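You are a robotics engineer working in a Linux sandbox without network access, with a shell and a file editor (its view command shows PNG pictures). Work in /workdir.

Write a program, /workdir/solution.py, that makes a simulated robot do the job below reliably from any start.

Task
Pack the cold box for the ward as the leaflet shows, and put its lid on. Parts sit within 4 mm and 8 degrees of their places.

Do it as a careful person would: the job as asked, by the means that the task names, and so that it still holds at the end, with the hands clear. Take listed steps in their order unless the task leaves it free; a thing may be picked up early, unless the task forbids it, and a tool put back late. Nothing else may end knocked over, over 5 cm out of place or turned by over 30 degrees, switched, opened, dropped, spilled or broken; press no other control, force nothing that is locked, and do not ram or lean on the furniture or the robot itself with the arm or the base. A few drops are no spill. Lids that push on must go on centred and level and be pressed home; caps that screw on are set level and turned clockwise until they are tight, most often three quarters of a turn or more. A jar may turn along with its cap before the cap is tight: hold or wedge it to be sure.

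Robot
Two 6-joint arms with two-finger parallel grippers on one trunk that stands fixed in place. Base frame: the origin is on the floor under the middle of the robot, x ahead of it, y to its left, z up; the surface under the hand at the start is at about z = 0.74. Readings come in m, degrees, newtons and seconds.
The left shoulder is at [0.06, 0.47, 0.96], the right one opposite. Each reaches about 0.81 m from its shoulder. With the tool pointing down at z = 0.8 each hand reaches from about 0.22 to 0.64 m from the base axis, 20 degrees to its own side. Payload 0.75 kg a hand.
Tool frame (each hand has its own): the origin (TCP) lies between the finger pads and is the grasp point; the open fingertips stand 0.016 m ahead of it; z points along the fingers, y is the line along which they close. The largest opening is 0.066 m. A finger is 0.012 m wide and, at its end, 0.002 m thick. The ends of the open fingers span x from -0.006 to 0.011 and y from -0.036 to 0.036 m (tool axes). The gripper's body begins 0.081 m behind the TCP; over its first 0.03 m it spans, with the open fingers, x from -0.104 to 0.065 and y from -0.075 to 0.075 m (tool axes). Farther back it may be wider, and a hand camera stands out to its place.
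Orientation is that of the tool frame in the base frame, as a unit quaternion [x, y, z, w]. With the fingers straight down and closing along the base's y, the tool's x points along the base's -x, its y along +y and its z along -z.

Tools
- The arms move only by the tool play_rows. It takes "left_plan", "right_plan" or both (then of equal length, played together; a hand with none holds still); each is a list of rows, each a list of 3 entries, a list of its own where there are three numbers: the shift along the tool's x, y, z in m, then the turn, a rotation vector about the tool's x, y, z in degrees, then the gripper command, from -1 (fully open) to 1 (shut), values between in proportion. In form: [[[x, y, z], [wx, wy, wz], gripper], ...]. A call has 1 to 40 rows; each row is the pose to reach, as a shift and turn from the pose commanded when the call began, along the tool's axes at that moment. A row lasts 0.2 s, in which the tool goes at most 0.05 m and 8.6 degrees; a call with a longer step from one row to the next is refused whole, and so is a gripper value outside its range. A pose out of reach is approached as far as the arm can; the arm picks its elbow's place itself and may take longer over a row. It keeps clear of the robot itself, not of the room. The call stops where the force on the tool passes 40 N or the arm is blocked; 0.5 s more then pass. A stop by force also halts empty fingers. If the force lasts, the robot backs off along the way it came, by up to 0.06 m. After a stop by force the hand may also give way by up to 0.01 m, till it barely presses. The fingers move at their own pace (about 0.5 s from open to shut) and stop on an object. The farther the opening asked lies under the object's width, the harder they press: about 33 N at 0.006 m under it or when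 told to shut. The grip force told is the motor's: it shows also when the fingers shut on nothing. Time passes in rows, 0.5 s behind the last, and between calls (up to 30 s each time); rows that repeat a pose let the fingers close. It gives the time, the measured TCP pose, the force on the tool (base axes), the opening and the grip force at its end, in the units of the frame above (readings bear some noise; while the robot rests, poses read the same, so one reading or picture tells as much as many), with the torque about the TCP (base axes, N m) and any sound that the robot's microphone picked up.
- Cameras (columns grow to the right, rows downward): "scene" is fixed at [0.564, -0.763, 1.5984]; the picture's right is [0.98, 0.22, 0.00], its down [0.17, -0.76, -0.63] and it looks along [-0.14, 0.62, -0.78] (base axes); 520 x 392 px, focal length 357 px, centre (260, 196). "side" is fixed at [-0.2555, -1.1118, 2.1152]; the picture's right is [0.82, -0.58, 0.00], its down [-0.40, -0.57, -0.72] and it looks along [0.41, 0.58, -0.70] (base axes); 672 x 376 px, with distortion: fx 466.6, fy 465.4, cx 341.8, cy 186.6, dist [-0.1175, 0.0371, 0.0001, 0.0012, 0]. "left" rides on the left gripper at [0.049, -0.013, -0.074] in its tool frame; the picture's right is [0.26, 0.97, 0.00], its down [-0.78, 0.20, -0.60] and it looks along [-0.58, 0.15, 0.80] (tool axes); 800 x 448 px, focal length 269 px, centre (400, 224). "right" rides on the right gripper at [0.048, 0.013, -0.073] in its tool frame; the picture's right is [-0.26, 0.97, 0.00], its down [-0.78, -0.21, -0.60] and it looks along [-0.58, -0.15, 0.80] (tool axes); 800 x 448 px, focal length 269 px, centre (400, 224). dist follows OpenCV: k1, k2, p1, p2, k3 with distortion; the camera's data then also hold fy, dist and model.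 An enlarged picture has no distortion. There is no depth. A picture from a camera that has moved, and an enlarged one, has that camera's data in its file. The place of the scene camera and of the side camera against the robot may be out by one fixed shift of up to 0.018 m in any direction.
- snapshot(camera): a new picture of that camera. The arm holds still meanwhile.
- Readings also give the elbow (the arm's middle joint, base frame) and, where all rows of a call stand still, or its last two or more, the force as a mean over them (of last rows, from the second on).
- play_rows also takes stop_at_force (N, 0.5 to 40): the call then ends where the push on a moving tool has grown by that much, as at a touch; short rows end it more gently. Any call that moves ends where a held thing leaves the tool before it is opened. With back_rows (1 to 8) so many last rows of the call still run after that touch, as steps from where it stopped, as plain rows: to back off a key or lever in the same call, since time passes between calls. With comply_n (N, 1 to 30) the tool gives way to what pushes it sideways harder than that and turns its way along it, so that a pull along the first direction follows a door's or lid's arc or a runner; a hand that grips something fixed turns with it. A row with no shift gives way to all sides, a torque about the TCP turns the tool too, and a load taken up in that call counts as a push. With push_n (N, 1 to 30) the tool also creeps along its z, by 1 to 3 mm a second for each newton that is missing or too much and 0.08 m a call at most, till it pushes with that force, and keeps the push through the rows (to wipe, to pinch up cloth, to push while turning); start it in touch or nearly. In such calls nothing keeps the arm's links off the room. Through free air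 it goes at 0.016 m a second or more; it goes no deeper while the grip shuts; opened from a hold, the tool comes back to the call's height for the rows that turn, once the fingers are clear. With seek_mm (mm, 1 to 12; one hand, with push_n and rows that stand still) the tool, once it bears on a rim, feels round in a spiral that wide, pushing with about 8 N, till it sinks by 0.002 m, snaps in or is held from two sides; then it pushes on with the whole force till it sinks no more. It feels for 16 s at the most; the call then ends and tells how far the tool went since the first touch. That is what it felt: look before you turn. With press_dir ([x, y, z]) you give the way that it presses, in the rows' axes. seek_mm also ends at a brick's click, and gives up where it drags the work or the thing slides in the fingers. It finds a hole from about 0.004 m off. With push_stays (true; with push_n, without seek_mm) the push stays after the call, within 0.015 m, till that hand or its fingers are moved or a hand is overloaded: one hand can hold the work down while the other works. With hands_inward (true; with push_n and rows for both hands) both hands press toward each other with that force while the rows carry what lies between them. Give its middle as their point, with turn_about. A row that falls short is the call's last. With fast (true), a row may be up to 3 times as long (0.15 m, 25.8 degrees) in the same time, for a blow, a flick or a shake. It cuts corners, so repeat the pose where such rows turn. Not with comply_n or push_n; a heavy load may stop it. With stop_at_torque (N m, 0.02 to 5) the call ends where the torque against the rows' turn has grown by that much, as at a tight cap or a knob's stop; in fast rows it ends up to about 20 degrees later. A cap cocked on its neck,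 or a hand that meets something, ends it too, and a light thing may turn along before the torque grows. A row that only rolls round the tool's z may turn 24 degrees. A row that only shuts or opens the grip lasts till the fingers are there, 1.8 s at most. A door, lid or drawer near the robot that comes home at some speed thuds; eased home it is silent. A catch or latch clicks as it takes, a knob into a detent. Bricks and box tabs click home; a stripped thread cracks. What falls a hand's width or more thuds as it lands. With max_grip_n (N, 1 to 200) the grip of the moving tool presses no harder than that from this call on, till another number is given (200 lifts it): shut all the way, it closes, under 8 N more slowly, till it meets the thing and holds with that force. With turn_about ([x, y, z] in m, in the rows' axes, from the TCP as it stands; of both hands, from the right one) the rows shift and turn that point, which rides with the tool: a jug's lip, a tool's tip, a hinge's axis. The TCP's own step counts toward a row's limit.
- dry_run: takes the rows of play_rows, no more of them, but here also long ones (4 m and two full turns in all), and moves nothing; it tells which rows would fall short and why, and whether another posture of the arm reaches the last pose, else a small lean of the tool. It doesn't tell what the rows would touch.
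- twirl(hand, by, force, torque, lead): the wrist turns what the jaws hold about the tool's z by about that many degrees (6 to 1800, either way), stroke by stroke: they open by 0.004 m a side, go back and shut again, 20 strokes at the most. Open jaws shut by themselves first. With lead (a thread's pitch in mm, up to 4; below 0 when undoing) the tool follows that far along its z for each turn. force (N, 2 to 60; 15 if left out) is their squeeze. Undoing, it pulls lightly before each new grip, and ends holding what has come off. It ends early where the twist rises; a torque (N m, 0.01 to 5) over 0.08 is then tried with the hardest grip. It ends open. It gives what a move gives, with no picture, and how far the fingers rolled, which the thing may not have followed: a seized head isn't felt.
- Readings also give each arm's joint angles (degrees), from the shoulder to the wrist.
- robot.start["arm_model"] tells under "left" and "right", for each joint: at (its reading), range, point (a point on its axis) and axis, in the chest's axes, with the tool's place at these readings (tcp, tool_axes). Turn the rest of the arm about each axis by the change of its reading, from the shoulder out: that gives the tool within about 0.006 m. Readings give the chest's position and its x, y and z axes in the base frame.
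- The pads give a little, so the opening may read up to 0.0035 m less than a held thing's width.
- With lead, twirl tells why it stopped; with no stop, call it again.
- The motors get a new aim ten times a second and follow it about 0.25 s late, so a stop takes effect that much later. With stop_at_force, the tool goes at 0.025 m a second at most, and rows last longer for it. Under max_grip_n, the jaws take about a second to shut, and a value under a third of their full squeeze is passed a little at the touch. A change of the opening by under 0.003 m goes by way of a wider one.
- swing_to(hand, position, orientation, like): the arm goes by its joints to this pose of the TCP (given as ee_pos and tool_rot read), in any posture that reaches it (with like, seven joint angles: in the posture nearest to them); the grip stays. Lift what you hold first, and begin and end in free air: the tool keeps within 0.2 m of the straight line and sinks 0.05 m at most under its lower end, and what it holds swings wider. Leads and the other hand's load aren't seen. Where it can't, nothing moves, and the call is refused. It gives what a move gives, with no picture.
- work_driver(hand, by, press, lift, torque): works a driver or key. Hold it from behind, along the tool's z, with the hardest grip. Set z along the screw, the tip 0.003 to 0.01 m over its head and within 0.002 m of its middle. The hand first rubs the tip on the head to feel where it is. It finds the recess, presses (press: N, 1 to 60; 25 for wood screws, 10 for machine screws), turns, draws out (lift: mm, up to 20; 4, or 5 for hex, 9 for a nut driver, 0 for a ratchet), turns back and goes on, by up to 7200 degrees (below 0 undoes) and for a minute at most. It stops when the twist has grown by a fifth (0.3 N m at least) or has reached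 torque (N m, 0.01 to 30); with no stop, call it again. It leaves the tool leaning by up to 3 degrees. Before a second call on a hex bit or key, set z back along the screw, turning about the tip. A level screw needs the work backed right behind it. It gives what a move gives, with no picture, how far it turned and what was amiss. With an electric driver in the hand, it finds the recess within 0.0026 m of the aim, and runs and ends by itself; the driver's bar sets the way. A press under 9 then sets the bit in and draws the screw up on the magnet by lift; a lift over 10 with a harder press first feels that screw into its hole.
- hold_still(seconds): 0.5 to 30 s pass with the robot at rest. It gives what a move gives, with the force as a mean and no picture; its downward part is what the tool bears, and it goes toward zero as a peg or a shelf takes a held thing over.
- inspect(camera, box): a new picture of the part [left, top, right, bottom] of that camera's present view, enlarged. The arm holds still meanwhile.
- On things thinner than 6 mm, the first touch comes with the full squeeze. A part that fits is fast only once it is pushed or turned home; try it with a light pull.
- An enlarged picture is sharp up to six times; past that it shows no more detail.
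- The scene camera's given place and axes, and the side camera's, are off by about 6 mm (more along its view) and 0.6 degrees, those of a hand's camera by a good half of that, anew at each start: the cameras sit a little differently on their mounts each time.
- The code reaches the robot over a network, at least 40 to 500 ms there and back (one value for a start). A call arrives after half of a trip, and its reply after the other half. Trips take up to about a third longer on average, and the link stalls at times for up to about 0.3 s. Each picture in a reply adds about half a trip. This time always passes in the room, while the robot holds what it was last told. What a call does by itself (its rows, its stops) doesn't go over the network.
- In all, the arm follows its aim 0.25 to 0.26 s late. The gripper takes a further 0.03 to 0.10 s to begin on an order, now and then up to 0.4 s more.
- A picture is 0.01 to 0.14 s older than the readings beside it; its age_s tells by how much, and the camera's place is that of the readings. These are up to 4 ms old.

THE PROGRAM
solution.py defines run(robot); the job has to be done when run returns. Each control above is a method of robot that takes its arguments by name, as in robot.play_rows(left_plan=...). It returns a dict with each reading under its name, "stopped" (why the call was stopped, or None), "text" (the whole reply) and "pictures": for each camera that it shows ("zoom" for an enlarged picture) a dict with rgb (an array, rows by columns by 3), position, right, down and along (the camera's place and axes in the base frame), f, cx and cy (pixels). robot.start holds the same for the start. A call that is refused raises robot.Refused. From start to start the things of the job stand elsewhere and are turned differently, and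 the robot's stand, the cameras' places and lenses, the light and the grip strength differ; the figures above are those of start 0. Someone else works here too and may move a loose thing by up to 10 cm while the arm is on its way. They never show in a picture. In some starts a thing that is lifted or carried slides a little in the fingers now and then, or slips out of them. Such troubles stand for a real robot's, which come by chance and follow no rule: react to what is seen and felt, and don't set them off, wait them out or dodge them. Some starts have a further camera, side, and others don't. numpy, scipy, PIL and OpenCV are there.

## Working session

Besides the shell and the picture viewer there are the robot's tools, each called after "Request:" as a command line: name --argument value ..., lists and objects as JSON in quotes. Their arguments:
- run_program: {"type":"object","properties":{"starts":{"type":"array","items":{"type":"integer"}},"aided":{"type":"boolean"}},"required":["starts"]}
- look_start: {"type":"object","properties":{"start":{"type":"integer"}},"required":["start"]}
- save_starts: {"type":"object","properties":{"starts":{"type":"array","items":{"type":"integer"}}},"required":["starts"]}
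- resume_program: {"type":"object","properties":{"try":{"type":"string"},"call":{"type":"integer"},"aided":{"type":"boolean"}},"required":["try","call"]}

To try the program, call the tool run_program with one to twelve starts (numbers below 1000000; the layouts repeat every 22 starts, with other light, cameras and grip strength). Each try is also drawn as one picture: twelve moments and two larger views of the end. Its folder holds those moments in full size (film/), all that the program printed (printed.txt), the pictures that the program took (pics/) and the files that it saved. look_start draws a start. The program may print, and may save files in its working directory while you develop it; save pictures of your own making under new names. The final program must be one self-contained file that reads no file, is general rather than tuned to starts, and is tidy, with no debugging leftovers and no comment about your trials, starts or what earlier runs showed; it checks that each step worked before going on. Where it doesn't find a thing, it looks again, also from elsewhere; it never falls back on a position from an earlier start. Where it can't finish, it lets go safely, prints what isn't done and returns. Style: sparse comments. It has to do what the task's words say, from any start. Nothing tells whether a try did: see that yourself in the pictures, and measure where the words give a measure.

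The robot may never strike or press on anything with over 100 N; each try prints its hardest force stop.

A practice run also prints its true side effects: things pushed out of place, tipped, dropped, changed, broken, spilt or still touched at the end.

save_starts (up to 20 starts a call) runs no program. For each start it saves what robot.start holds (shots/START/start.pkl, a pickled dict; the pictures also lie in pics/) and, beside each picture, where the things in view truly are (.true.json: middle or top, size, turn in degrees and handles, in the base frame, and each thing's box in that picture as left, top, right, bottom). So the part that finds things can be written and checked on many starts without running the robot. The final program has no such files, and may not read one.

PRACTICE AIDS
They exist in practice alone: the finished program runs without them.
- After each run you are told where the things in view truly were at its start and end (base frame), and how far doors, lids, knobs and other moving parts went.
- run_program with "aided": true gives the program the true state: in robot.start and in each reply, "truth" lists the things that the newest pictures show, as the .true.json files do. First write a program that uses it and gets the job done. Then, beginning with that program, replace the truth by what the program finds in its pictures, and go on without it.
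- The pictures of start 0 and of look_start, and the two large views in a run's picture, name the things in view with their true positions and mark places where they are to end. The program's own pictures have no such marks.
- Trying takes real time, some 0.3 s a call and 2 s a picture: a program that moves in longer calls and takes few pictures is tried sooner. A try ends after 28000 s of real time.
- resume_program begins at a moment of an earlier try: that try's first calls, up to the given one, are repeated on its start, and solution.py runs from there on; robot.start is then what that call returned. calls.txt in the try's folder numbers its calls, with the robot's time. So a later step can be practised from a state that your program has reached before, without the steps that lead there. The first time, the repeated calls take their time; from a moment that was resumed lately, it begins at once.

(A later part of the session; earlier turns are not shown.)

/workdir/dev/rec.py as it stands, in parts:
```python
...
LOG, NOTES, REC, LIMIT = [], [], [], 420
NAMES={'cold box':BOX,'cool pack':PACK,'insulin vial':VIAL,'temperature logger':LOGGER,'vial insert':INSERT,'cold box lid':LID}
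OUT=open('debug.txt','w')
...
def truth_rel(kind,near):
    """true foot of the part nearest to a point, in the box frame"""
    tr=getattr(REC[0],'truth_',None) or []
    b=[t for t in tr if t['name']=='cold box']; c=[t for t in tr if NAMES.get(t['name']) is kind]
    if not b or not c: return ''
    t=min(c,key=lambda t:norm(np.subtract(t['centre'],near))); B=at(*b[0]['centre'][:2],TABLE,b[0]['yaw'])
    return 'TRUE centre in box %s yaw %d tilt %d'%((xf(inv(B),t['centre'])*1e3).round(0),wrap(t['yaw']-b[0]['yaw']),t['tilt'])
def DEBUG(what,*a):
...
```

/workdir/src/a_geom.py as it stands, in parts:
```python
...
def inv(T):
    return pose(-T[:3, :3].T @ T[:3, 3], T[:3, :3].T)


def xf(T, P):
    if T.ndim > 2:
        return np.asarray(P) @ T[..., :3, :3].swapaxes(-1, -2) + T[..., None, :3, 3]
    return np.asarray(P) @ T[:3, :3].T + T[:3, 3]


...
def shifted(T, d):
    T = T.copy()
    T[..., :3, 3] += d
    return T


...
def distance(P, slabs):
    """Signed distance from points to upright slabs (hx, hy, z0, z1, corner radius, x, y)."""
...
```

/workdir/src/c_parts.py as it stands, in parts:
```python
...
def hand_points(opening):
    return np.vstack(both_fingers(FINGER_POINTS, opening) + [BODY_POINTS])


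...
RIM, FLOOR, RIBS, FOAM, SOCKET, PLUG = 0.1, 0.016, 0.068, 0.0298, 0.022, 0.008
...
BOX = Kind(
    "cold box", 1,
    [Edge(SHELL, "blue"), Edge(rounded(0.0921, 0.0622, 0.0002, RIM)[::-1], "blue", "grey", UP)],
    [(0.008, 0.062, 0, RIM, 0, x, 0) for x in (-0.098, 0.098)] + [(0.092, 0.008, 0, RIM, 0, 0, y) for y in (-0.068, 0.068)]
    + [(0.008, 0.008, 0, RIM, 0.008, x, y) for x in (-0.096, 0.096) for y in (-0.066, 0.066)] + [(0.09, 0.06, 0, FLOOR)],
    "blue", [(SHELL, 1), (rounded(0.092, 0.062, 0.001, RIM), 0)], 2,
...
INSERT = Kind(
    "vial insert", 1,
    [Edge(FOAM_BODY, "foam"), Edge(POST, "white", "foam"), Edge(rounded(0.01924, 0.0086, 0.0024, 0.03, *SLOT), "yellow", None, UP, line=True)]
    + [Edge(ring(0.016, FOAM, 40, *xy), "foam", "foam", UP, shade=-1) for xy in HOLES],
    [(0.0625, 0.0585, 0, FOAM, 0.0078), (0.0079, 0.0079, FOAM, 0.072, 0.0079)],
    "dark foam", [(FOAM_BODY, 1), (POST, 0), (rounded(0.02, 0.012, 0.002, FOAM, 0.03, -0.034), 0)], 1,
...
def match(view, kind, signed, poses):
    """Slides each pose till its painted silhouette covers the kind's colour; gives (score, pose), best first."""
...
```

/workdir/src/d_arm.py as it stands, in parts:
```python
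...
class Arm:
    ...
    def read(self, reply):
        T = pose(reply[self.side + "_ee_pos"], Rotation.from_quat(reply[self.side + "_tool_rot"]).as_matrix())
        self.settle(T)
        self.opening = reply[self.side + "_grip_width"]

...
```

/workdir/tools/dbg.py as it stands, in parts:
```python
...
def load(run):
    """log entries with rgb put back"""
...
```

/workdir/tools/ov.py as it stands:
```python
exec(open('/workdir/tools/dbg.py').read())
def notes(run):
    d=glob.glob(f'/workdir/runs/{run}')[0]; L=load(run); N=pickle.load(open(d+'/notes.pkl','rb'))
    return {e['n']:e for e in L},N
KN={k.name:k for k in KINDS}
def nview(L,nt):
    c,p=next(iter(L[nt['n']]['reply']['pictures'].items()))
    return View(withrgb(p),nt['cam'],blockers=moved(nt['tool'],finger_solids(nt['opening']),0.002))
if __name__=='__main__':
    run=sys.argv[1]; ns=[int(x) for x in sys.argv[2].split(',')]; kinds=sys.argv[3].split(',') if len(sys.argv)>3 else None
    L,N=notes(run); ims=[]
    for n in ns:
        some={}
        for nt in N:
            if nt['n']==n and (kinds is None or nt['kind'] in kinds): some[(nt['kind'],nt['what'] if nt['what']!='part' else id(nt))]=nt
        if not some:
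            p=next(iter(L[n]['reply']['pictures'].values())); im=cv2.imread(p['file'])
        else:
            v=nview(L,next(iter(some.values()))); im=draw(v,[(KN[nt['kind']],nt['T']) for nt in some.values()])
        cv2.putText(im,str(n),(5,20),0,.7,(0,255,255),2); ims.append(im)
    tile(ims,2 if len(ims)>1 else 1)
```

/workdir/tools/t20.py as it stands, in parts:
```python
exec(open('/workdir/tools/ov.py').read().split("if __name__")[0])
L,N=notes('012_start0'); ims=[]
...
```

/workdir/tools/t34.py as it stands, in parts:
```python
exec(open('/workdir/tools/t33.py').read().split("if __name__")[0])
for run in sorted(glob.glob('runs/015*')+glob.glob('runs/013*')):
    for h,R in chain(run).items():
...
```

```bash
cd /workdir && awk '$1>=165 && $1<=215' runs/015_start9/debug.txt | sed 's/TRUE centre in box/T/' | cut -c1-110 | head -64; echo; awk '$1>=260' runs/015_start2/debug.txt | sed 's/TRUE centre in box/T/' | cut -c1-110 | head -50
```

```text
165    box 134 0.92 [-0.9 -0.2 0.1 mm -0.1 0.1 0.2 deg]
165    part vial insert 172 0.67 [-1.6 1.5 0.3 mm 0.2 -0.0 -0.1 deg]
165    part vial insert 172 0.67 [0.0 0.0 0.0 mm 0.0 -0.0 -0.0 deg]
165  SEATED vial insert True [-1.6  1.3 52.3] err 2.1 mm 0.2 deg T [-1.  1. 52.] yaw 0 tilt 0
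165 MOVE vial left at [0.554 0.391 0.77 ] a23 p0 c0.5  t=275
167    part vial 57 1.00 [0.3 -0.9 -2.8 mm 0.7 -0.4 -0.5 deg]
170   grasp err [-0.5 0.6 -0.1 mm -0.3 -0.2 0.1 deg]
173    load 92 0.98 [-0.2 -0.2 -0.1 mm 0.0 0.8 -0.1 deg] open 26.2
175    load 92 0.98 [-0.0 -0.1 -0.0 mm -0.1 -0.0 0.0 deg] open 26.2
175    box 229 1.00 [-0.7 0.2 -0.6 mm 0.1 -0.2 0.2 deg]
177    load 87 0.92 [-0.0 -0.0 0.2 mm -0.0 -0.1 0.0 deg] open 26.2
177    box 138 0.86 [0.8 0.4 0.1 mm 0.0 0.1 -0.1 deg]
177    part vial insert 60 0.66 [0.0 -0.0 0.1 mm -0.0 -0.1 -0.1 deg]
177    align [-3.9 -3.8 25.3 mm -0.8 0.0 0.5 deg] 5.5 T [-35. -32.  78.] yaw 110 tilt 1
179    load 88 0.93 [-0.0 -0.0 0.0 mm -0.0 -0.0 0.0 deg] open 26.2
179    box 144 0.98 [1.1 -0.9 0.8 mm -0.5 -0.1 0.0 deg]
179    part vial insert 85 0.77 [-1.2 0.7 -0.7 mm 0.2 0.2 0.0 deg]
179    align [-1.7 1.6 30.7 mm 0.6 0.4 -0.0 deg] 2.3 T [-33. -27.  85.] yaw 109 tilt 1
181    load 87 0.92 [0.0 0.0 0.0 mm 0.0 -0.0 0.0 deg] open 26.2
181    box 148 0.99 [0.1 -0.3 0.1 mm -0.1 0.0 -0.0 deg]
181    part vial insert 82 0.75 [-0.1 0.0 -0.0 mm -0.0 0.0 0.1 deg]
181    align [-0.3 1.7 31.5 mm 0.6 0.1 -0.2 deg] 1.8 T [-31. -27.  85.] yaw 109 tilt 0
183    load 88 0.93 [0.0 -0.0 -0.0 mm -0.0 -0.0 0.0 deg] open 26.2
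183    box 164 1.00 [-0.2 0.4 -0.1 mm 0.2 0.1 0.0 deg]
183    part vial insert 74 0.78 [0.3 -0.2 0.2 mm -0.0 -0.1 0.1 deg]
183    align [0.4 -1.5 28.1 mm -0.5 -0.2 -0.2 deg] 1.7 T [-31. -30.  82.] yaw 109 tilt 1
185    load 81 0.85 [-0.1 -0.0 0.0 mm -0.0 0.1 0.0 deg] open 26.2
185    box 126 0.97 [0.9 -0.1 -0.1 mm -0.1 -0.2 -0.1 deg]
185    part vial insert 53 0.65 [-0.6 0.2 -0.2 mm 0.1 0.2 -0.0 deg]
185    enter [-0.8 -0.6 11.9 mm -0.1 0.4 0.3 deg] 1.1 T [-32. -29.  66.] yaw 110 tilt 1
186    home [0.7 -0.4 7.7 mm 0.4 -0.3 -0.5 deg] 0.9 
190    load 92 0.96 [0.0 -0.0 -0.2 mm -0.0 -0.0 -0.0 deg] open 26.2
190    box 218 1.00 [-2.7 0.2 -0.5 mm 0.1 0.5 0.2 deg]
192    load 90 0.94 [-0.0 0.0 0.1 mm -0.0 -0.0 -0.0 deg] open 26.2
192    box 160 0.96 [0.6 0.9 0.0 mm 0.3 -0.0 -0.0 deg]
192    part vial insert 84 0.86 [-0.0 -0.4 0.1 mm -0.1 -0.1 -0.0 deg]
192    align [-2.7 -0.3 32.2 mm -0.3 0.3 0.3 deg] 2.8 T [-33. -30.  85.] yaw 110 tilt 1
194    load 90 0.94 [-0.0 -0.0 -0.0 mm -0.0 0.0 -0.0 deg] open 26.2
194    box 152 0.93 [-0.2 0.2 -0.0 mm 0.1 0.1 0.0 deg]
194    part vial insert 77 0.86 [0.1 -0.2 0.2 mm 0.0 0.0 0.2 deg]
194    align [-0.7 0.6 28.9 mm 0.0 -0.3 0.1 deg] 0.9 T [-31. -30.  82.] yaw 110 tilt 1
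196    load 82 0.86 [-0.1 0.0 0.0 mm 0.1 0.1 0.0 deg] open 26.3
196    box 121 0.89 [0.7 -0.0 -0.0 mm -0.0 -0.1 -0.1 deg]
196    part vial insert 55 0.70 [-0.3 1.2 -0.1 mm -0.0 0.0 0.1 deg]
196    enter [-0.5 -0.7 11.6 mm -0.1 0.4 0.1 deg] 0.9 T [-30. -30.  65.] yaw 110 tilt 1
197    home [1.0 0.5 8.4 mm 0.1 -0.2 -0.6 deg] 1.3 
201    load 90 0.95 [0.1 0.0 -0.3 mm -0.1 -0.0 0.0 deg] open 26.3
201    box 238 1.00 [-1.0 -0.4 0.2 mm -0.1 -0.5 -0.0 deg]
204    load 91 0.95 [-0.1 -0.0 0.1 mm -0.0 0.0 -0.0 deg] open 26.3
204    box 154 1.00 [1.8 -0.5 0.4 mm -0.3 0.2 0.0 deg]
204    part vial insert 84 0.88 [-0.6 0.8 -0.7 mm 0.2 0.2 0.1 deg]
204    align [-1.5 -0.6 28.9 mm 0.1 -0.4 -0.3 deg] 1.7 T [-32. -30.  83.] yaw 115 tilt 0
206    load 91 0.95 [-0.0 0.0 0.0 mm 0.1 -0.0 -0.0 deg] open 26.3
206    box 149 1.00 [0.2 0.1 0.2 mm -0.1 -0.0 0.0 deg]
206    part vial insert 90 0.85 [-0.1 0.1 -0.1 mm -0.0 -0.0 -0.1 deg]
206    align [-1.0 0.8 32.0 mm 0.1 0.2 0.2 deg] 1.3 T [-31. -28.  86.] yaw 115 tilt 1
208    load 87 0.91 [-0.0 -0.0 0.0 mm 0.0 0.1 -0.0 deg] open 26.3
208    box 129 0.93 [0.6 -0.3 -0.0 mm -0.1 -0.1 -0.1 deg]
208    part vial insert 84 0.74 [-0.4 0.9 -0.2 mm 0.1 0.1 -0.2 deg]
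208    enter [0.4 -0.8 16.1 mm 0.2 -0.0 0.0 deg] 0.9 T [-30. -30.  70.] yaw 115 tilt 0
209    home [1.4 0.2 13.6 mm 0.4 -0.3 -0.7 deg] 1.6 
213    load 93 0.97 [0.1 0.1 -0.2 mm 0.1 -0.2 -0.0 deg] open 26.3
213    box 214 1.00 [-2.8 0.6 -0.9 mm 0.1 0.5 0.2 deg]
215    load 90 0.94 [-0.0 0.0 0.1 mm -0.0 -0.0 0.0 deg] open 26.3

260    box 281 0.98 [2.6 1.6 1.2 mm -0.0 -0.5 0.1 deg]
260  SEATED logger True [ 31.1 -30.3  53.5] err 1.4 mm 1.0 deg T [ 31. -30.  54.] yaw -1 tilt 0
260 MOVE lid right at [ 0.527 -0.167  0.767] a0 p0 c0.1  t=459
263    part lid 194 1.00 [-1.2 0.3 -1.6 mm -0.4 -0.1 -0.2 deg]
265   grasp err [0.6 0.2 0.6 mm 0.1 0.3 0.2 deg]
268    load 98 0.91 [-1.1 -0.4 0.3 mm 0.1 0.1 0.2 deg] open 13.5
271    watch 101 1.00 108 0.78 [-0.3 -1.9 123.0 mm 1.0 -0.4 -179.5 deg]
273    watch 130 0.96 60 0.66 [1.7 4.0 106.8 mm -0.9 0.1 179.4 deg]
273    align [1.7 4.0 14.8 mm -0.1 -0.6 -0.6 deg] 5.4 T [  1.   4. 129.] yaw 179 tilt 0
275    watch 124 0.96 77 0.73 [-0.0 2.7 109.3 mm 0.3 -0.1 180.0 deg]
275    align [-0.0 2.7 17.3 mm 0.1 0.2 -0.0 deg] 2.7 T [ -1.   3. 132.] yaw -180 tilt 1
277    watch 215 1.00 26 1.00 [-0.1 -0.2 94.0 mm -0.7 0.8 179.8 deg]
277    enter [-0.8 -0.5 0.0 mm -0.0 0.1 0.2 deg] 1.2 T [ -1.   1. 115.] yaw -180 tilt 0
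281    watch 135 0.98 69 0.68 [-0.7 1.1 109.3 mm -1.0 0.1 179.9 deg]
281    align [-0.7 1.1 17.3 mm -0.1 -0.6 -0.1 deg] 1.5 T [ -1.   2. 132.] yaw -180 tilt 0
283    watch 217 1.00 26 1.00 [0.7 -0.1 93.4 mm -0.8 0.7 179.6 deg]
283    enter [-0.1 -0.3 0.6 mm -0.1 0.5 -0.1 deg] 0.5 T [  0.   0. 115.] yaw -180 tilt 0
287    watch 145 0.99 33 0.85 [0.9 0.5 107.9 mm -1.8 0.4 179.8 deg]
287    align [0.4 0.3 15.9 mm 0.0 -0.1 -0.1 deg] 0.6 T [ -0.   1. 131.] yaw -180 tilt 1
292    watch 56 0.98 111 0.82 [-1.0 -0.1 127.4 mm 0.5 0.6 -179.6 deg]
294    watch 126 0.98 73 0.70 [1.9 -0.0 106.5 mm -0.8 0.3 179.6 deg]
294    align [1.9 -0.0 14.5 mm -0.2 -0.5 -0.4 deg] 2.3 T [  1.   0. 129.] yaw 179 tilt 0
296    watch 208 0.99 31 1.00 [-0.0 -0.1 93.2 mm -0.7 0.9 179.8 deg]
296    enter [-0.3 -0.1 -0.1 mm -0.2 0.1 0.3 deg] 0.8 T [ -1.   1. 115.] yaw -180 tilt 0
300    watch 133 0.94 38 0.67 [0.2 -0.7 107.4 mm -1.0 0.8 179.8 deg]
300    align [0.3 -0.7 15.3 mm -0.2 0.1 0.1 deg] 1.0 T [  0.   0. 130.] yaw -180 tilt 0
305    watch 57 0.98 109 0.87 [1.0 -1.4 122.9 mm 0.6 1.3 -179.7 deg]
307    watch 115 0.96 80 0.73 [-0.9 0.4 110.4 mm -0.2 -0.1 -179.9 deg]
307    align [-0.9 0.4 18.4 mm -0.1 0.1 0.1 deg] 1.2 T [ -1.   1. 134.] yaw 179 tilt 0
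309    watch 206 0.99 32 1.00 [0.3 -0.4 91.9 mm -0.8 1.0 179.1 deg]
309    enter [-0.3 -0.9 -0.2 mm -0.1 0.4 0.2 deg] 1.2 T [  0.   0. 115.] yaw 179 tilt 0
313    watch 123 0.95 81 0.78 [-0.6 1.8 109.6 mm -1.6 1.1 179.5 deg]
313    align [-0.6 1.8 17.6 mm -0.7 -1.0 -0.5 deg] 2.8 T [ -1.   2. 132.] yaw 179 tilt 0
315    watch 210 1.00 30 1.00 [-0.2 -0.8 92.5 mm -0.8 0.9 179.4 deg]
315    enter [-2.4 0.3 0.3 mm 0.4 0.6 -0.3 deg] 2.7 T [ -1.  -0. 115.] yaw 179 tilt 0
319    watch 129 0.99 71 0.56 [1.0 -1.7 108.1 mm -1.3 0.9 179.4 deg]
319    align [-0.3 -0.4 16.0 mm -0.3 0.2 -0.4 deg] 1.3 T [  0.  -1. 131.] yaw 179 tilt 0
324    watch 102 0.99 118 0.85 [0.0 -2.4 124.5 mm 1.2 0.5 -179.5 deg]
326    watch 136 0.96 70 0.70 [1.7 0.0 107.0 mm -0.6 0.8 179.5 deg]
326    align [1.7 0.0 15.0 mm -0.5 -0.4 -0.5 deg] 2.3 T [  1.   1. 130.] yaw 179 tilt 0
328    watch 214 1.00 25 0.96 [0.4 -0.9 95.2 mm 0.7 -0.2 -180.0 deg]
328    enter [-0.4 -0.5 0.8 mm 0.2 0.0 0.4 deg] 1.4 T [ -1.  -0. 115.] yaw -180 tilt 0
332    watch 151 0.90 38 0.83 [-0.6 -1.8 108.2 mm 1.1 0.4 -179.3 deg]
332    align [-0.4 -2.2 16.2 mm -0.1 -0.1 0.1 deg] 2.4 T [ -2.  -1. 131.] yaw -180 tilt 0
```

```bash
cd /workdir && python3 tools/ov.py 015_start9 183,185,208,190 && ls runs/015_start9/film | head -20 && python3 - <<'E'
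import pickle
L=pickle.load(open('/workdir/runs/015_start9/log.pkl','rb'))
for e in L:
    if 182<=e['n']<=187 or 207<=e['n']<=210: r=e['reply']; print(e['n'],e['call'],r.get('left_ee_pos'),r.get('left_contact_force'),r.get('left_wrist_torque'),r.get('left_joint angles'))
E
```

```text
00_0s.png
01_25s.png
02_69s.png
03_93s.png
04_118s.png
05_151s.png
06_198s.png
07_249s.png
08_313s.png
09_388s.png
10_508s.png
11_623s.png
182 play_rows [0.3565, 0.0473, 0.8292] [-2.0, 4.0, 1.4] [-0.11, -0.02, -0.03] [54.6, 41.2, 0.0, 71.9, 0.8, 67.6, 0.8]
183 snapshot None None None None
184 play_rows [0.3577, 0.0481, 0.8125] [1.5, -1.2, 6.3] [-0.08, 0.08, -0.09] [54.7, 42.5, 0.0, 72.8, 0.4, 65.1, 1.5]
185 snapshot None None None None
186 play_rows [0.3573, 0.0478, 0.8087] [-6.3, 9.1, 21.1] [-0.62, 0.08, -0.38] [54.5, 42.6, 0.0, 73.6, 0.9, 63.8, 0.4]
187 play_rows [0.357, 0.048, 0.809] [2.2, -1.3, 1.3] [-0.43, -0.11, -0.12] [54.6, 42.5, 0.0, 73.6, 0.9, 63.9, 0.3]
207 play_rows [0.3574, 0.0478, 0.8171] [-1.7, 3.4, 9.6] [-0.19, 0.11, -0.14] [54.6, 41.8, 0.0, 73.2, 0.6, 65.0, 6.4]
208 snapshot None None None None
209 play_rows [0.3577, 0.0469, 0.815] [-6.8, 12.0, 29.0] [-0.76, 0.32, -0.51] [54.6, 42.0, 0.0, 73.3, 0.9, 64.4, 5.5]
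210 play_rows [0.3574, 0.0472, 0.8153] [1.4, -0.3, 2.8] [-0.19, -0.05, -0.13] [54.6, 42.0, 0.0, 73.3, 0.9, 64.5, 5.2]
```

View /workdir/view/a.png

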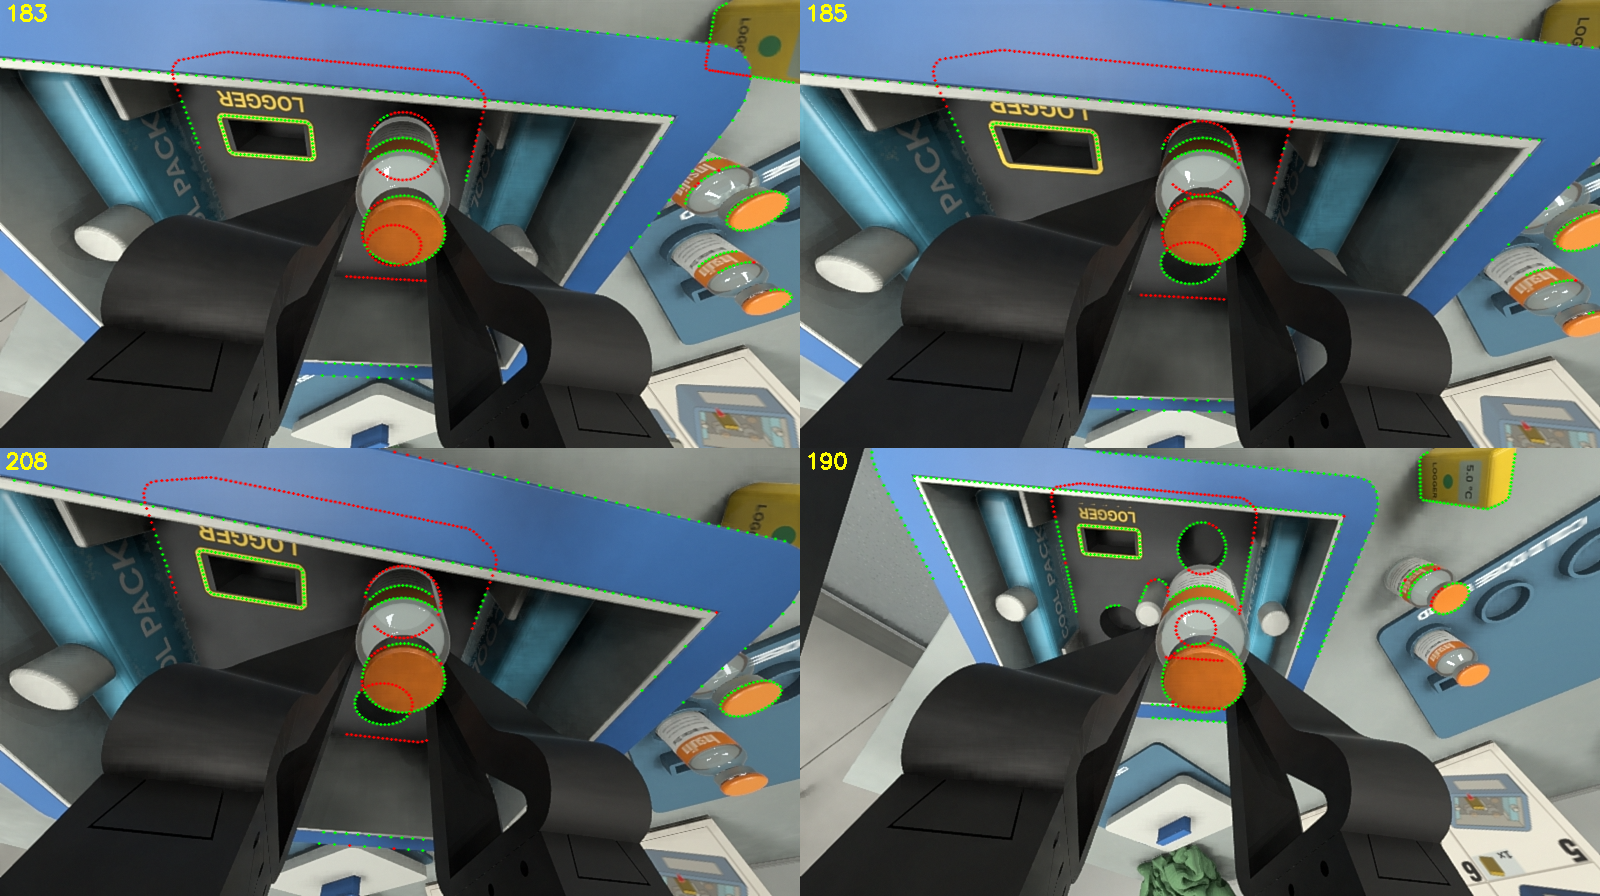

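```bash
cd /workdir && cat > tools/t35.py <<'E'
exec(open('/workdir/tools/ov.py').read().split("if __name__")[0])
import re
for run in sorted(glob.glob('runs/015*')+glob.glob('runs/013*')):
    L={e['n']:e for e in pickle.load(open(run+'/log.pkl','rb'))}; N=pickle.load(open(run+'/notes.pkl','rb'))
    for line in open(run+'/debug.txt'):
        m=re.match(r' *(\d+) +home \[(\S+) (\S+) (\S+) mm',line)
        if not m: continue
        n=int(m.group(1)); ld=[x for x in N if x['n']==n-1 and x['what']=='load']; bx=[x for x in N if x['n']<=n-1 and x['kind']=='cold box' and x['count']>30]
        if not ld or ld[0]['kind'] not in('vial','logger'): continue
        h='left' if 'left_plan' in L[n]['args'] else 'right'
        tool=shifted(ld[0]['tool'],np.subtract(L[n]['reply'][h+'_ee_pos'],L[n-2]['reply'][h+'_ee_pos'])); B=bx[-1]['T']
        post=xf(inv(tool)@B,(0,0,FLOOR+.072)); W=xf(inv(B)@tool,hand_points(ld[0]['opening']))
        print(run[5:],n,ld[0]['kind'],'h',m.group(4),'post',(post*1e3).round(0),'open %.0f'%(ld[0]['opening']*1e3),'model: post %.1f box %.1f'%(1e3*distance(W-[0,0,FLOOR],INSERT.slabs[1:]).min(),1e3*distance(W,BOX.slabs).min()),L[n]['reply'][h+'_contact_force'])
E
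python3 tools/t35.py | awk '!(/start9/ && NR%3)'
```

```text
013_start0 142 vial h -0.7 post [-26. -29. -23.] open 28 model: post 3.1 box 8.1 [2.0, -2.7, 11.4]
013_start0 164 vial h -0.4 post [ 25.  32. -30.] open 28 model: post 2.5 box 12.3 [-1.1, 0.4, 6.9]
013_start0 186 vial h -0.0 post [ 33. -23. -30.] open 28 model: post 8.6 box 8.2 [-5.1, 7.4, 11.7]
013_start0 206 logger h -0.7 post [-28.  31.  -7.] open 29 model: post 10.1 box 5.6 [-0.6, 0.7, 5.7]
013_start1 136 vial h -0.9 post [-24. -32. -23.] open 28 model: post 1.1 box 11.0 [-1.5, 1.6, 11.7]
013_start1 173 vial h -0.1 post [ 32. -32. -27.] open 28 model: post 9.0 box 4.7 [-3.6, 3.2, 9.3]
013_start1 228 vial h -0.1 post [-31. -23. -25.] open 28 model: post 8.2 box 3.3 [-2.0, -3.7, 12.2]
015_start0 128 vial h -0.9 post [-28. -31. -27.] open 28 model: post 4.5 box 6.4 [2.2, -2.0, 12.4]
015_start0 147 vial h -1.3 post [ 22.  32. -33.] open 28 model: post -0.7 box 8.0 [-1.0, 2.6, 7.7]
015_start0 170 vial h -0.1 post [ 29. -22. -31.] open 28 model: post 5.8 box 8.0 [1.3, -0.8, 9.7]
015_start0 198 logger h -2.5 post [-32.  31.  -2.] open 29 model: post 15.5 box 4.7 [0.9, -2.8, 5.2]
015_start0 269 logger h 0.1 post [-38.  29.   6.] open 29 model: post 24.2 box 3.2 [1.0, -1.6, 11.7]
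015_start0 298 logger h -0.2 post [ 36. -31. -15.] open 29 model: post 14.1 box 6.1 [0.0, -0.3, 12.9]
015_start17 220 vial h -1.3 post [-26. -30. -25.] open 28 model: post 2.2 box 8.9 [0.8, -1.5, 16.1]
015_start17 248 vial h -0.0 post [ 33. -29. -29.] open 29 model: post 8.5 box 2.8 [-1.6, 4.6, 13.5]
015_start17 267 vial h -0.8 post [ 35.  28. -29.] open 28 model: post 9.6 box 3.0 [-1.3, 2.6, 11.4]
015_start17 331 logger h -1.8 post [-24.  31. -17.] open 28 model: post 3.2 box 14.4 [-0.1, 1.0, 8.3]
015_start2 183 vial h 0.1 post [-29. -34. -25.] open 28 model: post 5.1 box 3.2 [0.8, 0.1, 10.0]
015_start2 204 vial h -0.4 post [ 34.  20. -32.] open 29 model: post 8.1 box 6.8 [-3.7, 5.9, 9.1]
015_start2 224 vial h -1.7 post [-30.  21. -28.] open 28 model: post 5.1 box 6.5 [1.2, -0.6, 12.4]
015_start2 248 logger h -1.3 post [-25.  32. -16.] open 29 model: post 4.5 box 14.6 [0.8, 0.7, 12.3]
015_start5 213 vial h -0.9 post [-29. -28. -26.] open 28 model: post 5.9 box 4.3 [-2.0, 4.7, 13.5]
015_start5 236 vial h -0.5 post [ 29. -32. -15.] open 28 model: post 7.5 box 8.3 [-2.7, 5.1, 10.0]
015_start5 284 vial h -0.3 post [ 33.  33. -19.] open 28 model: post 10.4 box 6.2 [-0.5, 1.7, 10.1]
015_start5 304 logger h -1.5 post [-24.  32. -16.] open 29 model: post 3.2 box 15.7 [1.1, -1.2, 9.9]
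015_start9 197 vial h 8.4 post [-32. -25. -14.] open 26 model: post 11.0 box 10.1 [-7.6, 12.9, 20.1]
015_start9 261 vial h 15.0 post [-24. -34.  -6.] open 26 model: post 8.8 box 19.6 [-6.6, 12.8, 29.4]
015_start9 314 vial h 11.5 post [-30. -25. -12.] open 26 model: post 10.2 box 12.1 [-8.0, 12.2, 24.1]
015_start9 351 vial h 11.1 post [-30. -25. -12.] open 25 model: post 10.0 box 12.2 [-8.4, 13.4, 24.5]
```

```bash
cd /workdir && wc -l src/*.py dev/rec.py && cat mk.sh && cat src/a_geom.py src/b_vision.py
```

```text
  173 src/a_geom.py
  246 src/b_vision.py
  229 src/c_parts.py
  343 src/d_arm.py
  198 src/e_scene.py
  317 src/f_plan.py
  414 src/g_job.py
   87 dev/rec.py
 2007 total
#!/bin/sh
cd /workdir && cat src/*.py dev/rec.py > solution.py && python3 -c "import solution"
"""Packs the cold box as its leaflet shows: cool packs, insert, vials, logger, lid."""
import contextlib
import functools
import itertools

import cv2
import numpy as np
from scipy.spatial import ConvexHull
from scipy.spatial.transform import Rotation

TABLE = 0.74
UP = np.array([0.0, 0.0, 1.0])
norm = np.linalg.norm


# ---------------------------------------------------------------- geometry

def pose(p=(0, 0, 0), R=None):
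    T = np.eye(4)
    T[:3, 3] = p
    if R is not None:
        T[:3, :3] = R
    return T


def rot(axis, deg):
    c, s = np.cos(np.radians(deg)), np.sin(np.radians(deg))
    i, j = {"x": (1, 2), "y": (2, 0), "z": (0, 1)}[axis]
    T = np.zeros(np.shape(deg) + (4, 4)) + np.eye(4)
    T[..., i, i] = T[..., j, j] = c
    T[..., j, i], T[..., i, j] = s, -s
    return T


def at(x, y, z, yaw=0.0):
    return pose((x, y, z)) @ rot("z", yaw)


def inv(T):
    return pose(-T[:3, :3].T @ T[:3, 3], T[:3, :3].T)


def xf(T, P):
    if T.ndim > 2:
        return np.asarray(P) @ T[..., :3, :3].swapaxes(-1, -2) + T[..., None, :3, 3]
    return np.asarray(P) @ T[:3, :3].T + T[:3, 3]


def expm(w):
    return cv2.Rodrigues(np.asarray(w, float))[0]


def logm(R):
    return Rotation.from_matrix(R).as_rotvec()


def shifted(T, d):
    T = T.copy()
    T[..., :3, 3] += d
    return T


def raised(T, dz):
    return shifted(T, np.multiply.outer(dz, UP))


def backed(T, d):
    return shifted(T, -d * T[..., :3, 2])


def blend(A, B, t):
    return pose(A[:3, 3] + t * (B[:3, 3] - A[:3, 3]), expm(t * logm(B[:3, :3] @ A[:3, :3].T)) @ A[:3, :3])


def gap(A, B):
    """Distance in m and angle in degrees between two poses."""
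    return norm(A[:3, 3] - B[:3, 3]), np.degrees(norm(logm(A[:3, :3] @ B[:3, :3].T)))


def yaw_of(T):
    return np.degrees(np.arctan2(T[1, 0] - T[0, 1], T[0, 0] + T[1, 1]))


def tilt_of(T):
    return np.degrees(np.arccos(np.clip(T[..., 2, 2], -1, 1)))


def wrap(deg):
    return (deg + 180) % 360 - 180


def unit(v):
    return v / np.maximum(norm(v, axis=-1, keepdims=True), 1e-12)


def turned(T, point, a, b):
    """A pose turned about one of its own points, so that its direction a comes to lie along b."""
    a = T[:3, :3] @ a
    R = expm(unit(np.cross(a, b)) * np.arccos(np.clip(a @ b, -1, 1))) @ T[:3, :3]
    return pose(xf(T, point) - R @ point, R)


def ring(r, z, n=40, x=0.0, y=0.0):
    a = np.arange(n) * 2 * np.pi / n
    return np.stack([x + r * np.cos(a), y + r * np.sin(a), np.full(n, z)], 1)


def rounded(hx, hy, r, z, x=0.0, y=0.0, n=5):
    out = []
    for k, (sx, sy) in enumerate([(1, 1), (-1, 1), (-1, -1), (1, -1)]):
        a = np.radians(90 * k + np.linspace(0, 90, n))
        out.append(np.stack([x + sx * (hx - r) + r * np.cos(a), y + sy * (hy - r) + r * np.sin(a), np.full(n, z)], 1))
    return np.vstack(out)


def corners(lo, hi):
    return np.array(list(itertools.product(*zip(lo, hi))), float)


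def filleted(hx, hy, z0, z1, r, fillet):
    layers = []
    for a in np.radians([0, 30, 60, 90]):
        inset, rise = fillet * (1 - np.sin(a)), fillet * (1 - np.cos(a))
        layers += [rounded(hx - inset, hy - inset, max(r - inset, 1e-5), z) for z in (z0 + rise, z1 - rise)]
    return np.vstack(layers)


def planes(P):
    """Half-spaces n.x + d <= 0 of the convex hull of the points."""
    return np.unique(ConvexHull(P).equations.round(6), axis=0)


def prism(hx, hy, z0, z1, r=0.0, x=0.0, y=0.0, n=5):
    return np.vstack([rounded(hx, hy, max(r, 1e-5), z, x, y, n) for z in (z0, z1)])


def drum(r, z0, z1):
    return np.vstack([ring(r, z0), ring(r, z1)])


def lattice(C, counts):
    """Points on the faces of a solid with eight corners."""
    t = np.stack(np.meshgrid(*[np.linspace(0, 1, n) for n in counts], indexing="ij"), -1).reshape(-1, 3)
    t = t[((t == 0) | (t == 1)).any(1)]
    return np.where(corners((0, 0, 0), (1, 1, 1)) > 0, t[:, None], 1 - t[:, None]).prod(2) @ C


def distance(P, slabs):
    """Signed distance from points to upright slabs (hx, hy, z0, z1, corner radius, x, y)."""
    hx, hy, z0, z1, r, x, y = slabs.T
    dx, dy = np.abs(P[:, :1] - x) - hx + r, np.abs(P[:, 1:2] - y) - hy + r
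    dz = np.maximum(z0 - P[:, 2:], P[:, 2:] - z1)
    flat = np.hypot(np.maximum(dx, 0), np.maximum(dy, 0)) + np.minimum(np.maximum(dx, dy), 0) - r
    return (np.hypot(np.maximum(flat, 0), np.maximum(dz, 0)) + np.minimum(np.maximum(flat, dz), 0)).min(1)


def moved(T, solids, grow=0.0):
    M = inv(T)
    return [S @ M - [0, 0, 0, grow] for S in solids]


def hidden(eye, P, solids, skip=0.0015):
    """Whether the sight line from the eye to each point passes through a solid."""
    out = np.zeros(len(P), bool)
    D = P - eye
    end = 1 - skip / norm(D, axis=1)
    for S in solids:
        a, b = S[:, :3] @ eye + S[:, 3], D @ S[:, :3].T
        t = -a / np.where(np.abs(b) < 1e-12, 1e-12, b)
        enter = np.maximum(np.where(b < 0, t, 0).max(1), 0)
        leave = np.minimum(np.where(b >= 0, t, 1).min(1), end)
        out |= enter < leave
    return out


# ---------------------------------------------------------------- pictures

# Each colour is a stretch in the plane of log(R/G) and log(B/G), with its width.
COLOURS = {
    "blue": ((-0.12, 0.29), (-0.62, 0.52), 0.065),
    "cyan": ((-0.30, 0.10), (-0.72, 0.22), 0.035),
    "board": ((-0.19, 0.15), (-0.33, 0.21), 0.035),
    "yellow": ((0.08, -0.48), (0.19, -1.5), 0.09),
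    "orange": ((0.23, -0.29), (0.6, -0.9), 0.1),
    "grey": ((-0.02, 0.02), (0.05, -0.04), 0.07),
}
BRIGHT = ("cyan", "yellow", "orange")
SHADES = {"foam": (0.0, 0.8), "dark": (0.0, 0.58), "black": (0.0, 0.42), "white": (0.55, 9.0)}


def chroma(rgb):
    L = np.log(rgb + 6.0)
    return L[..., 0] - L[..., 1], L[..., 2] - L[..., 1]


def white_point(rgb):
    """Tint and brightness of the grey surfaces in a picture."""
    x = rgb[::4, ::4].reshape(-1, 3).astype(np.float32)
    c = np.stack(chroma(x), 1)
    ok = (x.max(1) > 90) & (x.max(1) < 245) & (np.abs(c).max(1) < 0.25)
    if ok.sum() < 50:
        return np.array([0.0, -0.05, 150.0])
    return np.append(np.median(c[ok], 0), np.median(x[ok, 1]))


class View:
    def __init__(self, pic, T=None, white=None, blockers=()):
        self.rgb = np.asarray(pic["rgb"], np.float32)
        self.f, self.c = pic["f"], np.array([pic["cx"], pic["cy"]]) - 0.5
        self.T = camera_pose(pic) if T is None else T
        self.white = white_point(self.rgb) if white is None else white
        self.blockers = list(blockers)
        self.size = np.array(self.rgb.shape[1::-1])
        self.smooth = cv2.GaussianBlur(self.rgb, (0, 0), 0.7)
        self.maps = {}

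    @property
    def eye(self):
        return self.T[:3, 3]

    def project(self, P):
        Q = (np.asarray(P) - self.eye) @ self.T[:3, :3]
        return self.c + self.f * Q[..., :2] / np.maximum(Q[..., 2:], 1e-3)

    def depth(self, P):
        return (np.asarray(P) - self.eye) @ self.T[:3, 2]

    def rays(self, uv):
        d = (np.asarray(uv, float) - self.c) / self.f
        return np.concatenate([d, np.ones_like(d[..., :1])], -1) @ self.T[:3, :3].T

    def on_plane(self, uv, z):
        d = self.rays(uv)
        return self.eye + d * (z - self.eye[2]) / np.minimum(d[..., 2:], -1e-3)

    def inside(self, P, margin=3):
        uv = self.project(P)
        return (self.depth(P) > 0.02) & ((uv > margin) & (uv < self.size - 1 - margin)).all(-1)

    def sees(self, P, others=()):
        return self.inside(P) & ~hidden(self.eye, P, self.blockers + list(others))

    def likeness(self, rgb, name):
        """How much pixels look like one of the colours named, allowing for channels that are burnt out."""
        out = [self.nearness(rgb, n) for n in name.split("|")]
        out += [self.nearness(rgb * (1 + np.clip(rgb - 225, 0, 25) / 80), n) for n in name.split("|") if n in BRIGHT]
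        return np.max(out, 0)

    def nearness(self, rgb, name):
        u, v = chroma(rgb)
        if name == "glossy cyan":
            u, v = u - self.white[0], v - self.white[1]
            return np.clip((-u - 1.6 * v - 0.035 - 2 / (rgb[..., 1] + 6)) / 0.06, 0, 1) * (v > -0.06) * (u < -0.08)
        a, b, width = COLOURS.get(name, COLOURS["grey"])
        u, v, du, dv = u - self.white[0] - a[0], v - self.white[1] - a[1], b[0] - a[0], b[1] - a[1]
        t = np.clip((u * du + v * dv) / (du * du + dv * dv), 0, 1)
        light = rgb.max(-1) / self.white[2]
        if name in SHADES:
            width = width + 3.0 / (rgb[..., 1] + 6)
        p = np.exp(-((u - t * du) ** 2 + (v - t * dv) ** 2) / (2 * width ** 2))
        lo, hi = SHADES.get(name, (0.2, 9.0))
        return p * np.clip((light - lo) / 0.1 + 1, 0, 1) * np.clip((hi - light) / 0.1, 0, 1)

    def colour(self, name):
        if name not in self.maps:
            self.maps[name] = self.likeness(self.smooth, name).astype(np.float32)
        return self.maps[name]


def camera_pose(pic):
    U, _, V = np.linalg.svd(np.stack([pic["right"], pic["down"], pic["along"]], 1))
    return pose(pic["position"], U @ V)


def sample(image, uv):
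    uv = np.asarray(uv, np.float32)
    flat = uv.reshape(-1, uv.shape[-2], 2)
    out = cv2.remap(image, flat, None, cv2.INTER_LINEAR, borderMode=cv2.BORDER_REPLICATE)
    return out.reshape(uv.shape[:-1] + image.shape[2:])


# ---------------------------------------------------------------- fitting shapes to edges

class Edge:
    """The outline of a convex part, or a closed curve on a face (counter-clockwise about its normal)."""

    def __init__(self, points, inner, outer=None, normal=None, line=False, shade=0, extra=False, keep=None, glossy=False):
        self.points, self.inner, self.outer = np.asarray(points, float), inner, outer
        self.normal = None if normal is None else np.broadcast_to(np.asarray(normal, float), self.points.shape)
        self.line, self.shade, self.extra, self.keep, self.glossy = line, shade, extra, keep, glossy

    def samples(self, view, T, spacing):
        """Points in the part's frame, their pixels and the outward normals in the picture."""
        W = xf(T, self.points)
        uv = view.project(W)
        if self.normal is None:
            order = cv2.convexHull(uv.astype(np.float32), returnPoints=False).ravel()[::-1]
        else:
            order = np.arange(len(W))
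        after = np.roll(order, -1)
        run = np.concatenate([[0], np.cumsum(np.minimum(norm(uv[after] - uv[order], axis=1), 1500))])
        count = int(np.clip(run[-1] / spacing, 12, 220))
        s = (np.arange(count) + 0.5) * run[-1] / count
        k = np.clip(np.searchsorted(run, s) - 1, 0, len(order) - 1)
        t = ((s - run[k]) / np.maximum(run[k + 1] - run[k], 1e-9))[:, None]
        A, B = self.points[order[k]], self.points[after[k]]
        P = A + t * (B - A)
        d = unit(uv[after[k]] - uv[order[k]])
        ok = (view.depth(W[order[k]]) > 0.005) & (view.depth(W[after[k]]) > 0.005)
        if self.normal is not None:
            facing = (unit(view.eye - xf(T, P)) * (self.normal[order[k]] @ T[:3, :3].T)).sum(1)
            ok &= facing > 0.15
        if self.keep:
            ok &= self.keep(P)
        return P[ok], view.project(xf(T, P[ok])), np.stack([-d[ok, 1], d[ok, 0]], 1)


class Shape:
    def __init__(self, edges, solids, centre):
        self.edges, self.solids, self.centre = edges, solids, np.asarray(centre, float)


def find_steps(view, edge, uv, n, reach):
    """Offset along each normal at which the picture shows this edge, how clearly, and whether its colour spills over."""
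    s = np.arange(-reach - 4, reach + 5.0)
    far = sample(view.smooth, uv[:, None] + np.arange(-reach - 4, reach + 15.0)[:, None] * n[:, None])
    C, spill = far[:, :len(s)], np.zeros(len(uv), bool)
    u, v = chroma(C)
    if edge.line:
        peak = cv2.GaussianBlur((C[..., 0] + C[..., 1]) / 2 - C[..., 2], (0, 0), 1.2, sigmaY=1e-3)[:, 3:-3]
        strength = np.maximum(peak[:, 1:-1], 0)
        score = np.clip(strength / 30, 0, 1) * np.clip((view.white[1] - v[:, 4:-4]) / 0.3, 0, 1)
    else:
        peak = norm(C[:, 4:-2] - C[:, 2:-4], axis=2)
        strength = peak[:, 1:-1]
        like = view.likeness(far if edge.glossy else C, edge.inner)
        score = 1.0
        if edge.glossy:
            gain = np.cumsum(1.4 * like - 0.4, 1)
            ahead = np.max([gain[:, 6 + k:len(s) - 2 + k] for k in range(13)], 0) - gain[:, 6:len(s) - 2]
            score, spill, like = np.exp(-ahead / 1.5), like[:, reach + 7:reach + 10].mean(1) > 0.5, like[:, :len(s)]
        score = score * np.maximum(like[:, 2:-6], like[:, 1:-7])
        if edge.outer:
            score = score * view.likeness(C[:, 7:-1], edge.outer)
        elif not edge.shade:
            score = score * (1 - 0.9 * np.minimum(like[:, 8:], like[:, 6:-2]))
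        if edge.shade:
            grey = C.mean(2)
            score = score * np.clip(edge.shade * (grey[:, 2:-6] - grey[:, 6:-2]) / (0.1 * grey[:, 4:-4] + 4), 0, 1)
        else:
            score = score * np.sqrt(np.clip(strength / (0.25 * C[:, 4:-4].mean(2) + 8), 0, 1))
        if edge.inner not in SHADES:
            strength = strength * np.hypot(u[:, 5:-3] - u[:, 3:-5], v[:, 5:-3] - v[:, 3:-5])
    a, b, c = peak[:, :-2], peak[:, 1:-1], peak[:, 2:]
    score = score * ((b >= a) & (b > c))
    rank = score * np.sqrt(strength) * np.exp(-0.5 * (s[4:-4] / (0.9 * reach)) ** 2)
    i, j = np.arange(len(uv)), rank.argmax(1)
    a, b, c = a[i, j], b[i, j], c[i, j]
    return s[4 + j] + np.clip(0.5 * (a - c) / np.minimum(a - 2 * b + c, -1e-6), -1, 1), score[i, j], spill


def measure(view, shape, T, reach, others=(), spacing=4):
    """Visible edge points of a shape, where the picture shows them, their normals and weights."""
    solids = moved(T, shape.solids, -0.0017) + list(others)
    out = []
    for edge in shape.edges:
        P, uv, n = edge.samples(view, T, spacing)
        ok = view.sees(xf(T, P), solids)
        if ok.any():
            P, uv, n = P[ok], uv[ok], n[ok]
            offset, score, spill = find_steps(view, edge, uv, n, reach)
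            if edge.glossy and edge.extra:
                score = score * (np.abs(unit(view.eye - xf(T, P)) @ T[:3, 0]) > 0.16)
            ok = (score > 0.2) | spill | (not edge.extra)
            out.append((P[ok], (uv + offset[:, None] * n)[ok], n[ok], 1.0 * (score[ok] > 0.2)))
    if not out:
        return np.zeros((0, 3)), np.zeros((0, 2)), np.zeros((0, 2)), np.zeros(0)
    return tuple(np.concatenate(x) for x in zip(*out))


class Fit:
    def __init__(self, T, count, total, info):
        self.T, self.count, self.total, self.info = T, count, total, info
        self.share = count / max(total, 1)
        self.merit = count * self.share ** 2

    def good(self, share=0.5, count=25):
        return self.share >= share and self.count >= count


def spread(shift, height, tilt, yaw):
    """Information matrix of a pose that is known within so many m and degrees."""
    return np.diag(1 / np.array([shift, shift, height, *np.radians([tilt, tilt, yaw])]) ** 2)


def fit(views, shape, T, info, others=(), doubt=0.008, prior=None):
    """Pose of a shape that suits its edges in the views and a prior belief; T may be off by doubt."""
    prior = T if prior is None else prior
    widest = max(doubt * v.f / max(v.depth(xf(T, shape.centre)), 0.05) for v in views)
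    for reach in [r for r in (40, 27, 18, 12, 8) if r < 1.25 * widest] + [5, 3, 3]:
        found = [(v,) + measure(v, shape, T, reach, others) for v in views]
        for _ in range(4):
            centre = xf(T, shape.centre)
            e = np.concatenate([centre - xf(prior, shape.centre), logm(T[:3, :3] @ prior[:3, :3].T)])
            H, g, count, total = info.copy(), -info @ e, 0, 0
            for view, P, target, n, w in found:
                W = xf(T, P)
                uv = view.project(W)
                r = (n * (target - uv)).sum(1)
                dz = -(n * (uv - view.c)).sum(1, keepdims=True)
                G = np.hstack([n * view.f, dz]) @ view.T[:3, :3].T / view.depth(W)[:, None]
                J = np.hstack([G, np.cross(W - centre, G)])
                k = w / (1 + (r / (0.3 * reach)) ** 2) ** 2 / (0.5 * reach) ** 2
                H, g = H + (J.T * k) @ J, g + J.T @ (k * r)
                count, total = count + int(((np.abs(r) < 1.3) & (w > 0)).sum()), total + len(r)
            d = np.linalg.solve(H, g)
            R = expm(d[3:]) @ T[:3, :3]
            T = pose(centre + d[:3] - R @ shape.centre, R)
    return Fit(T, count, total, H - info)
```

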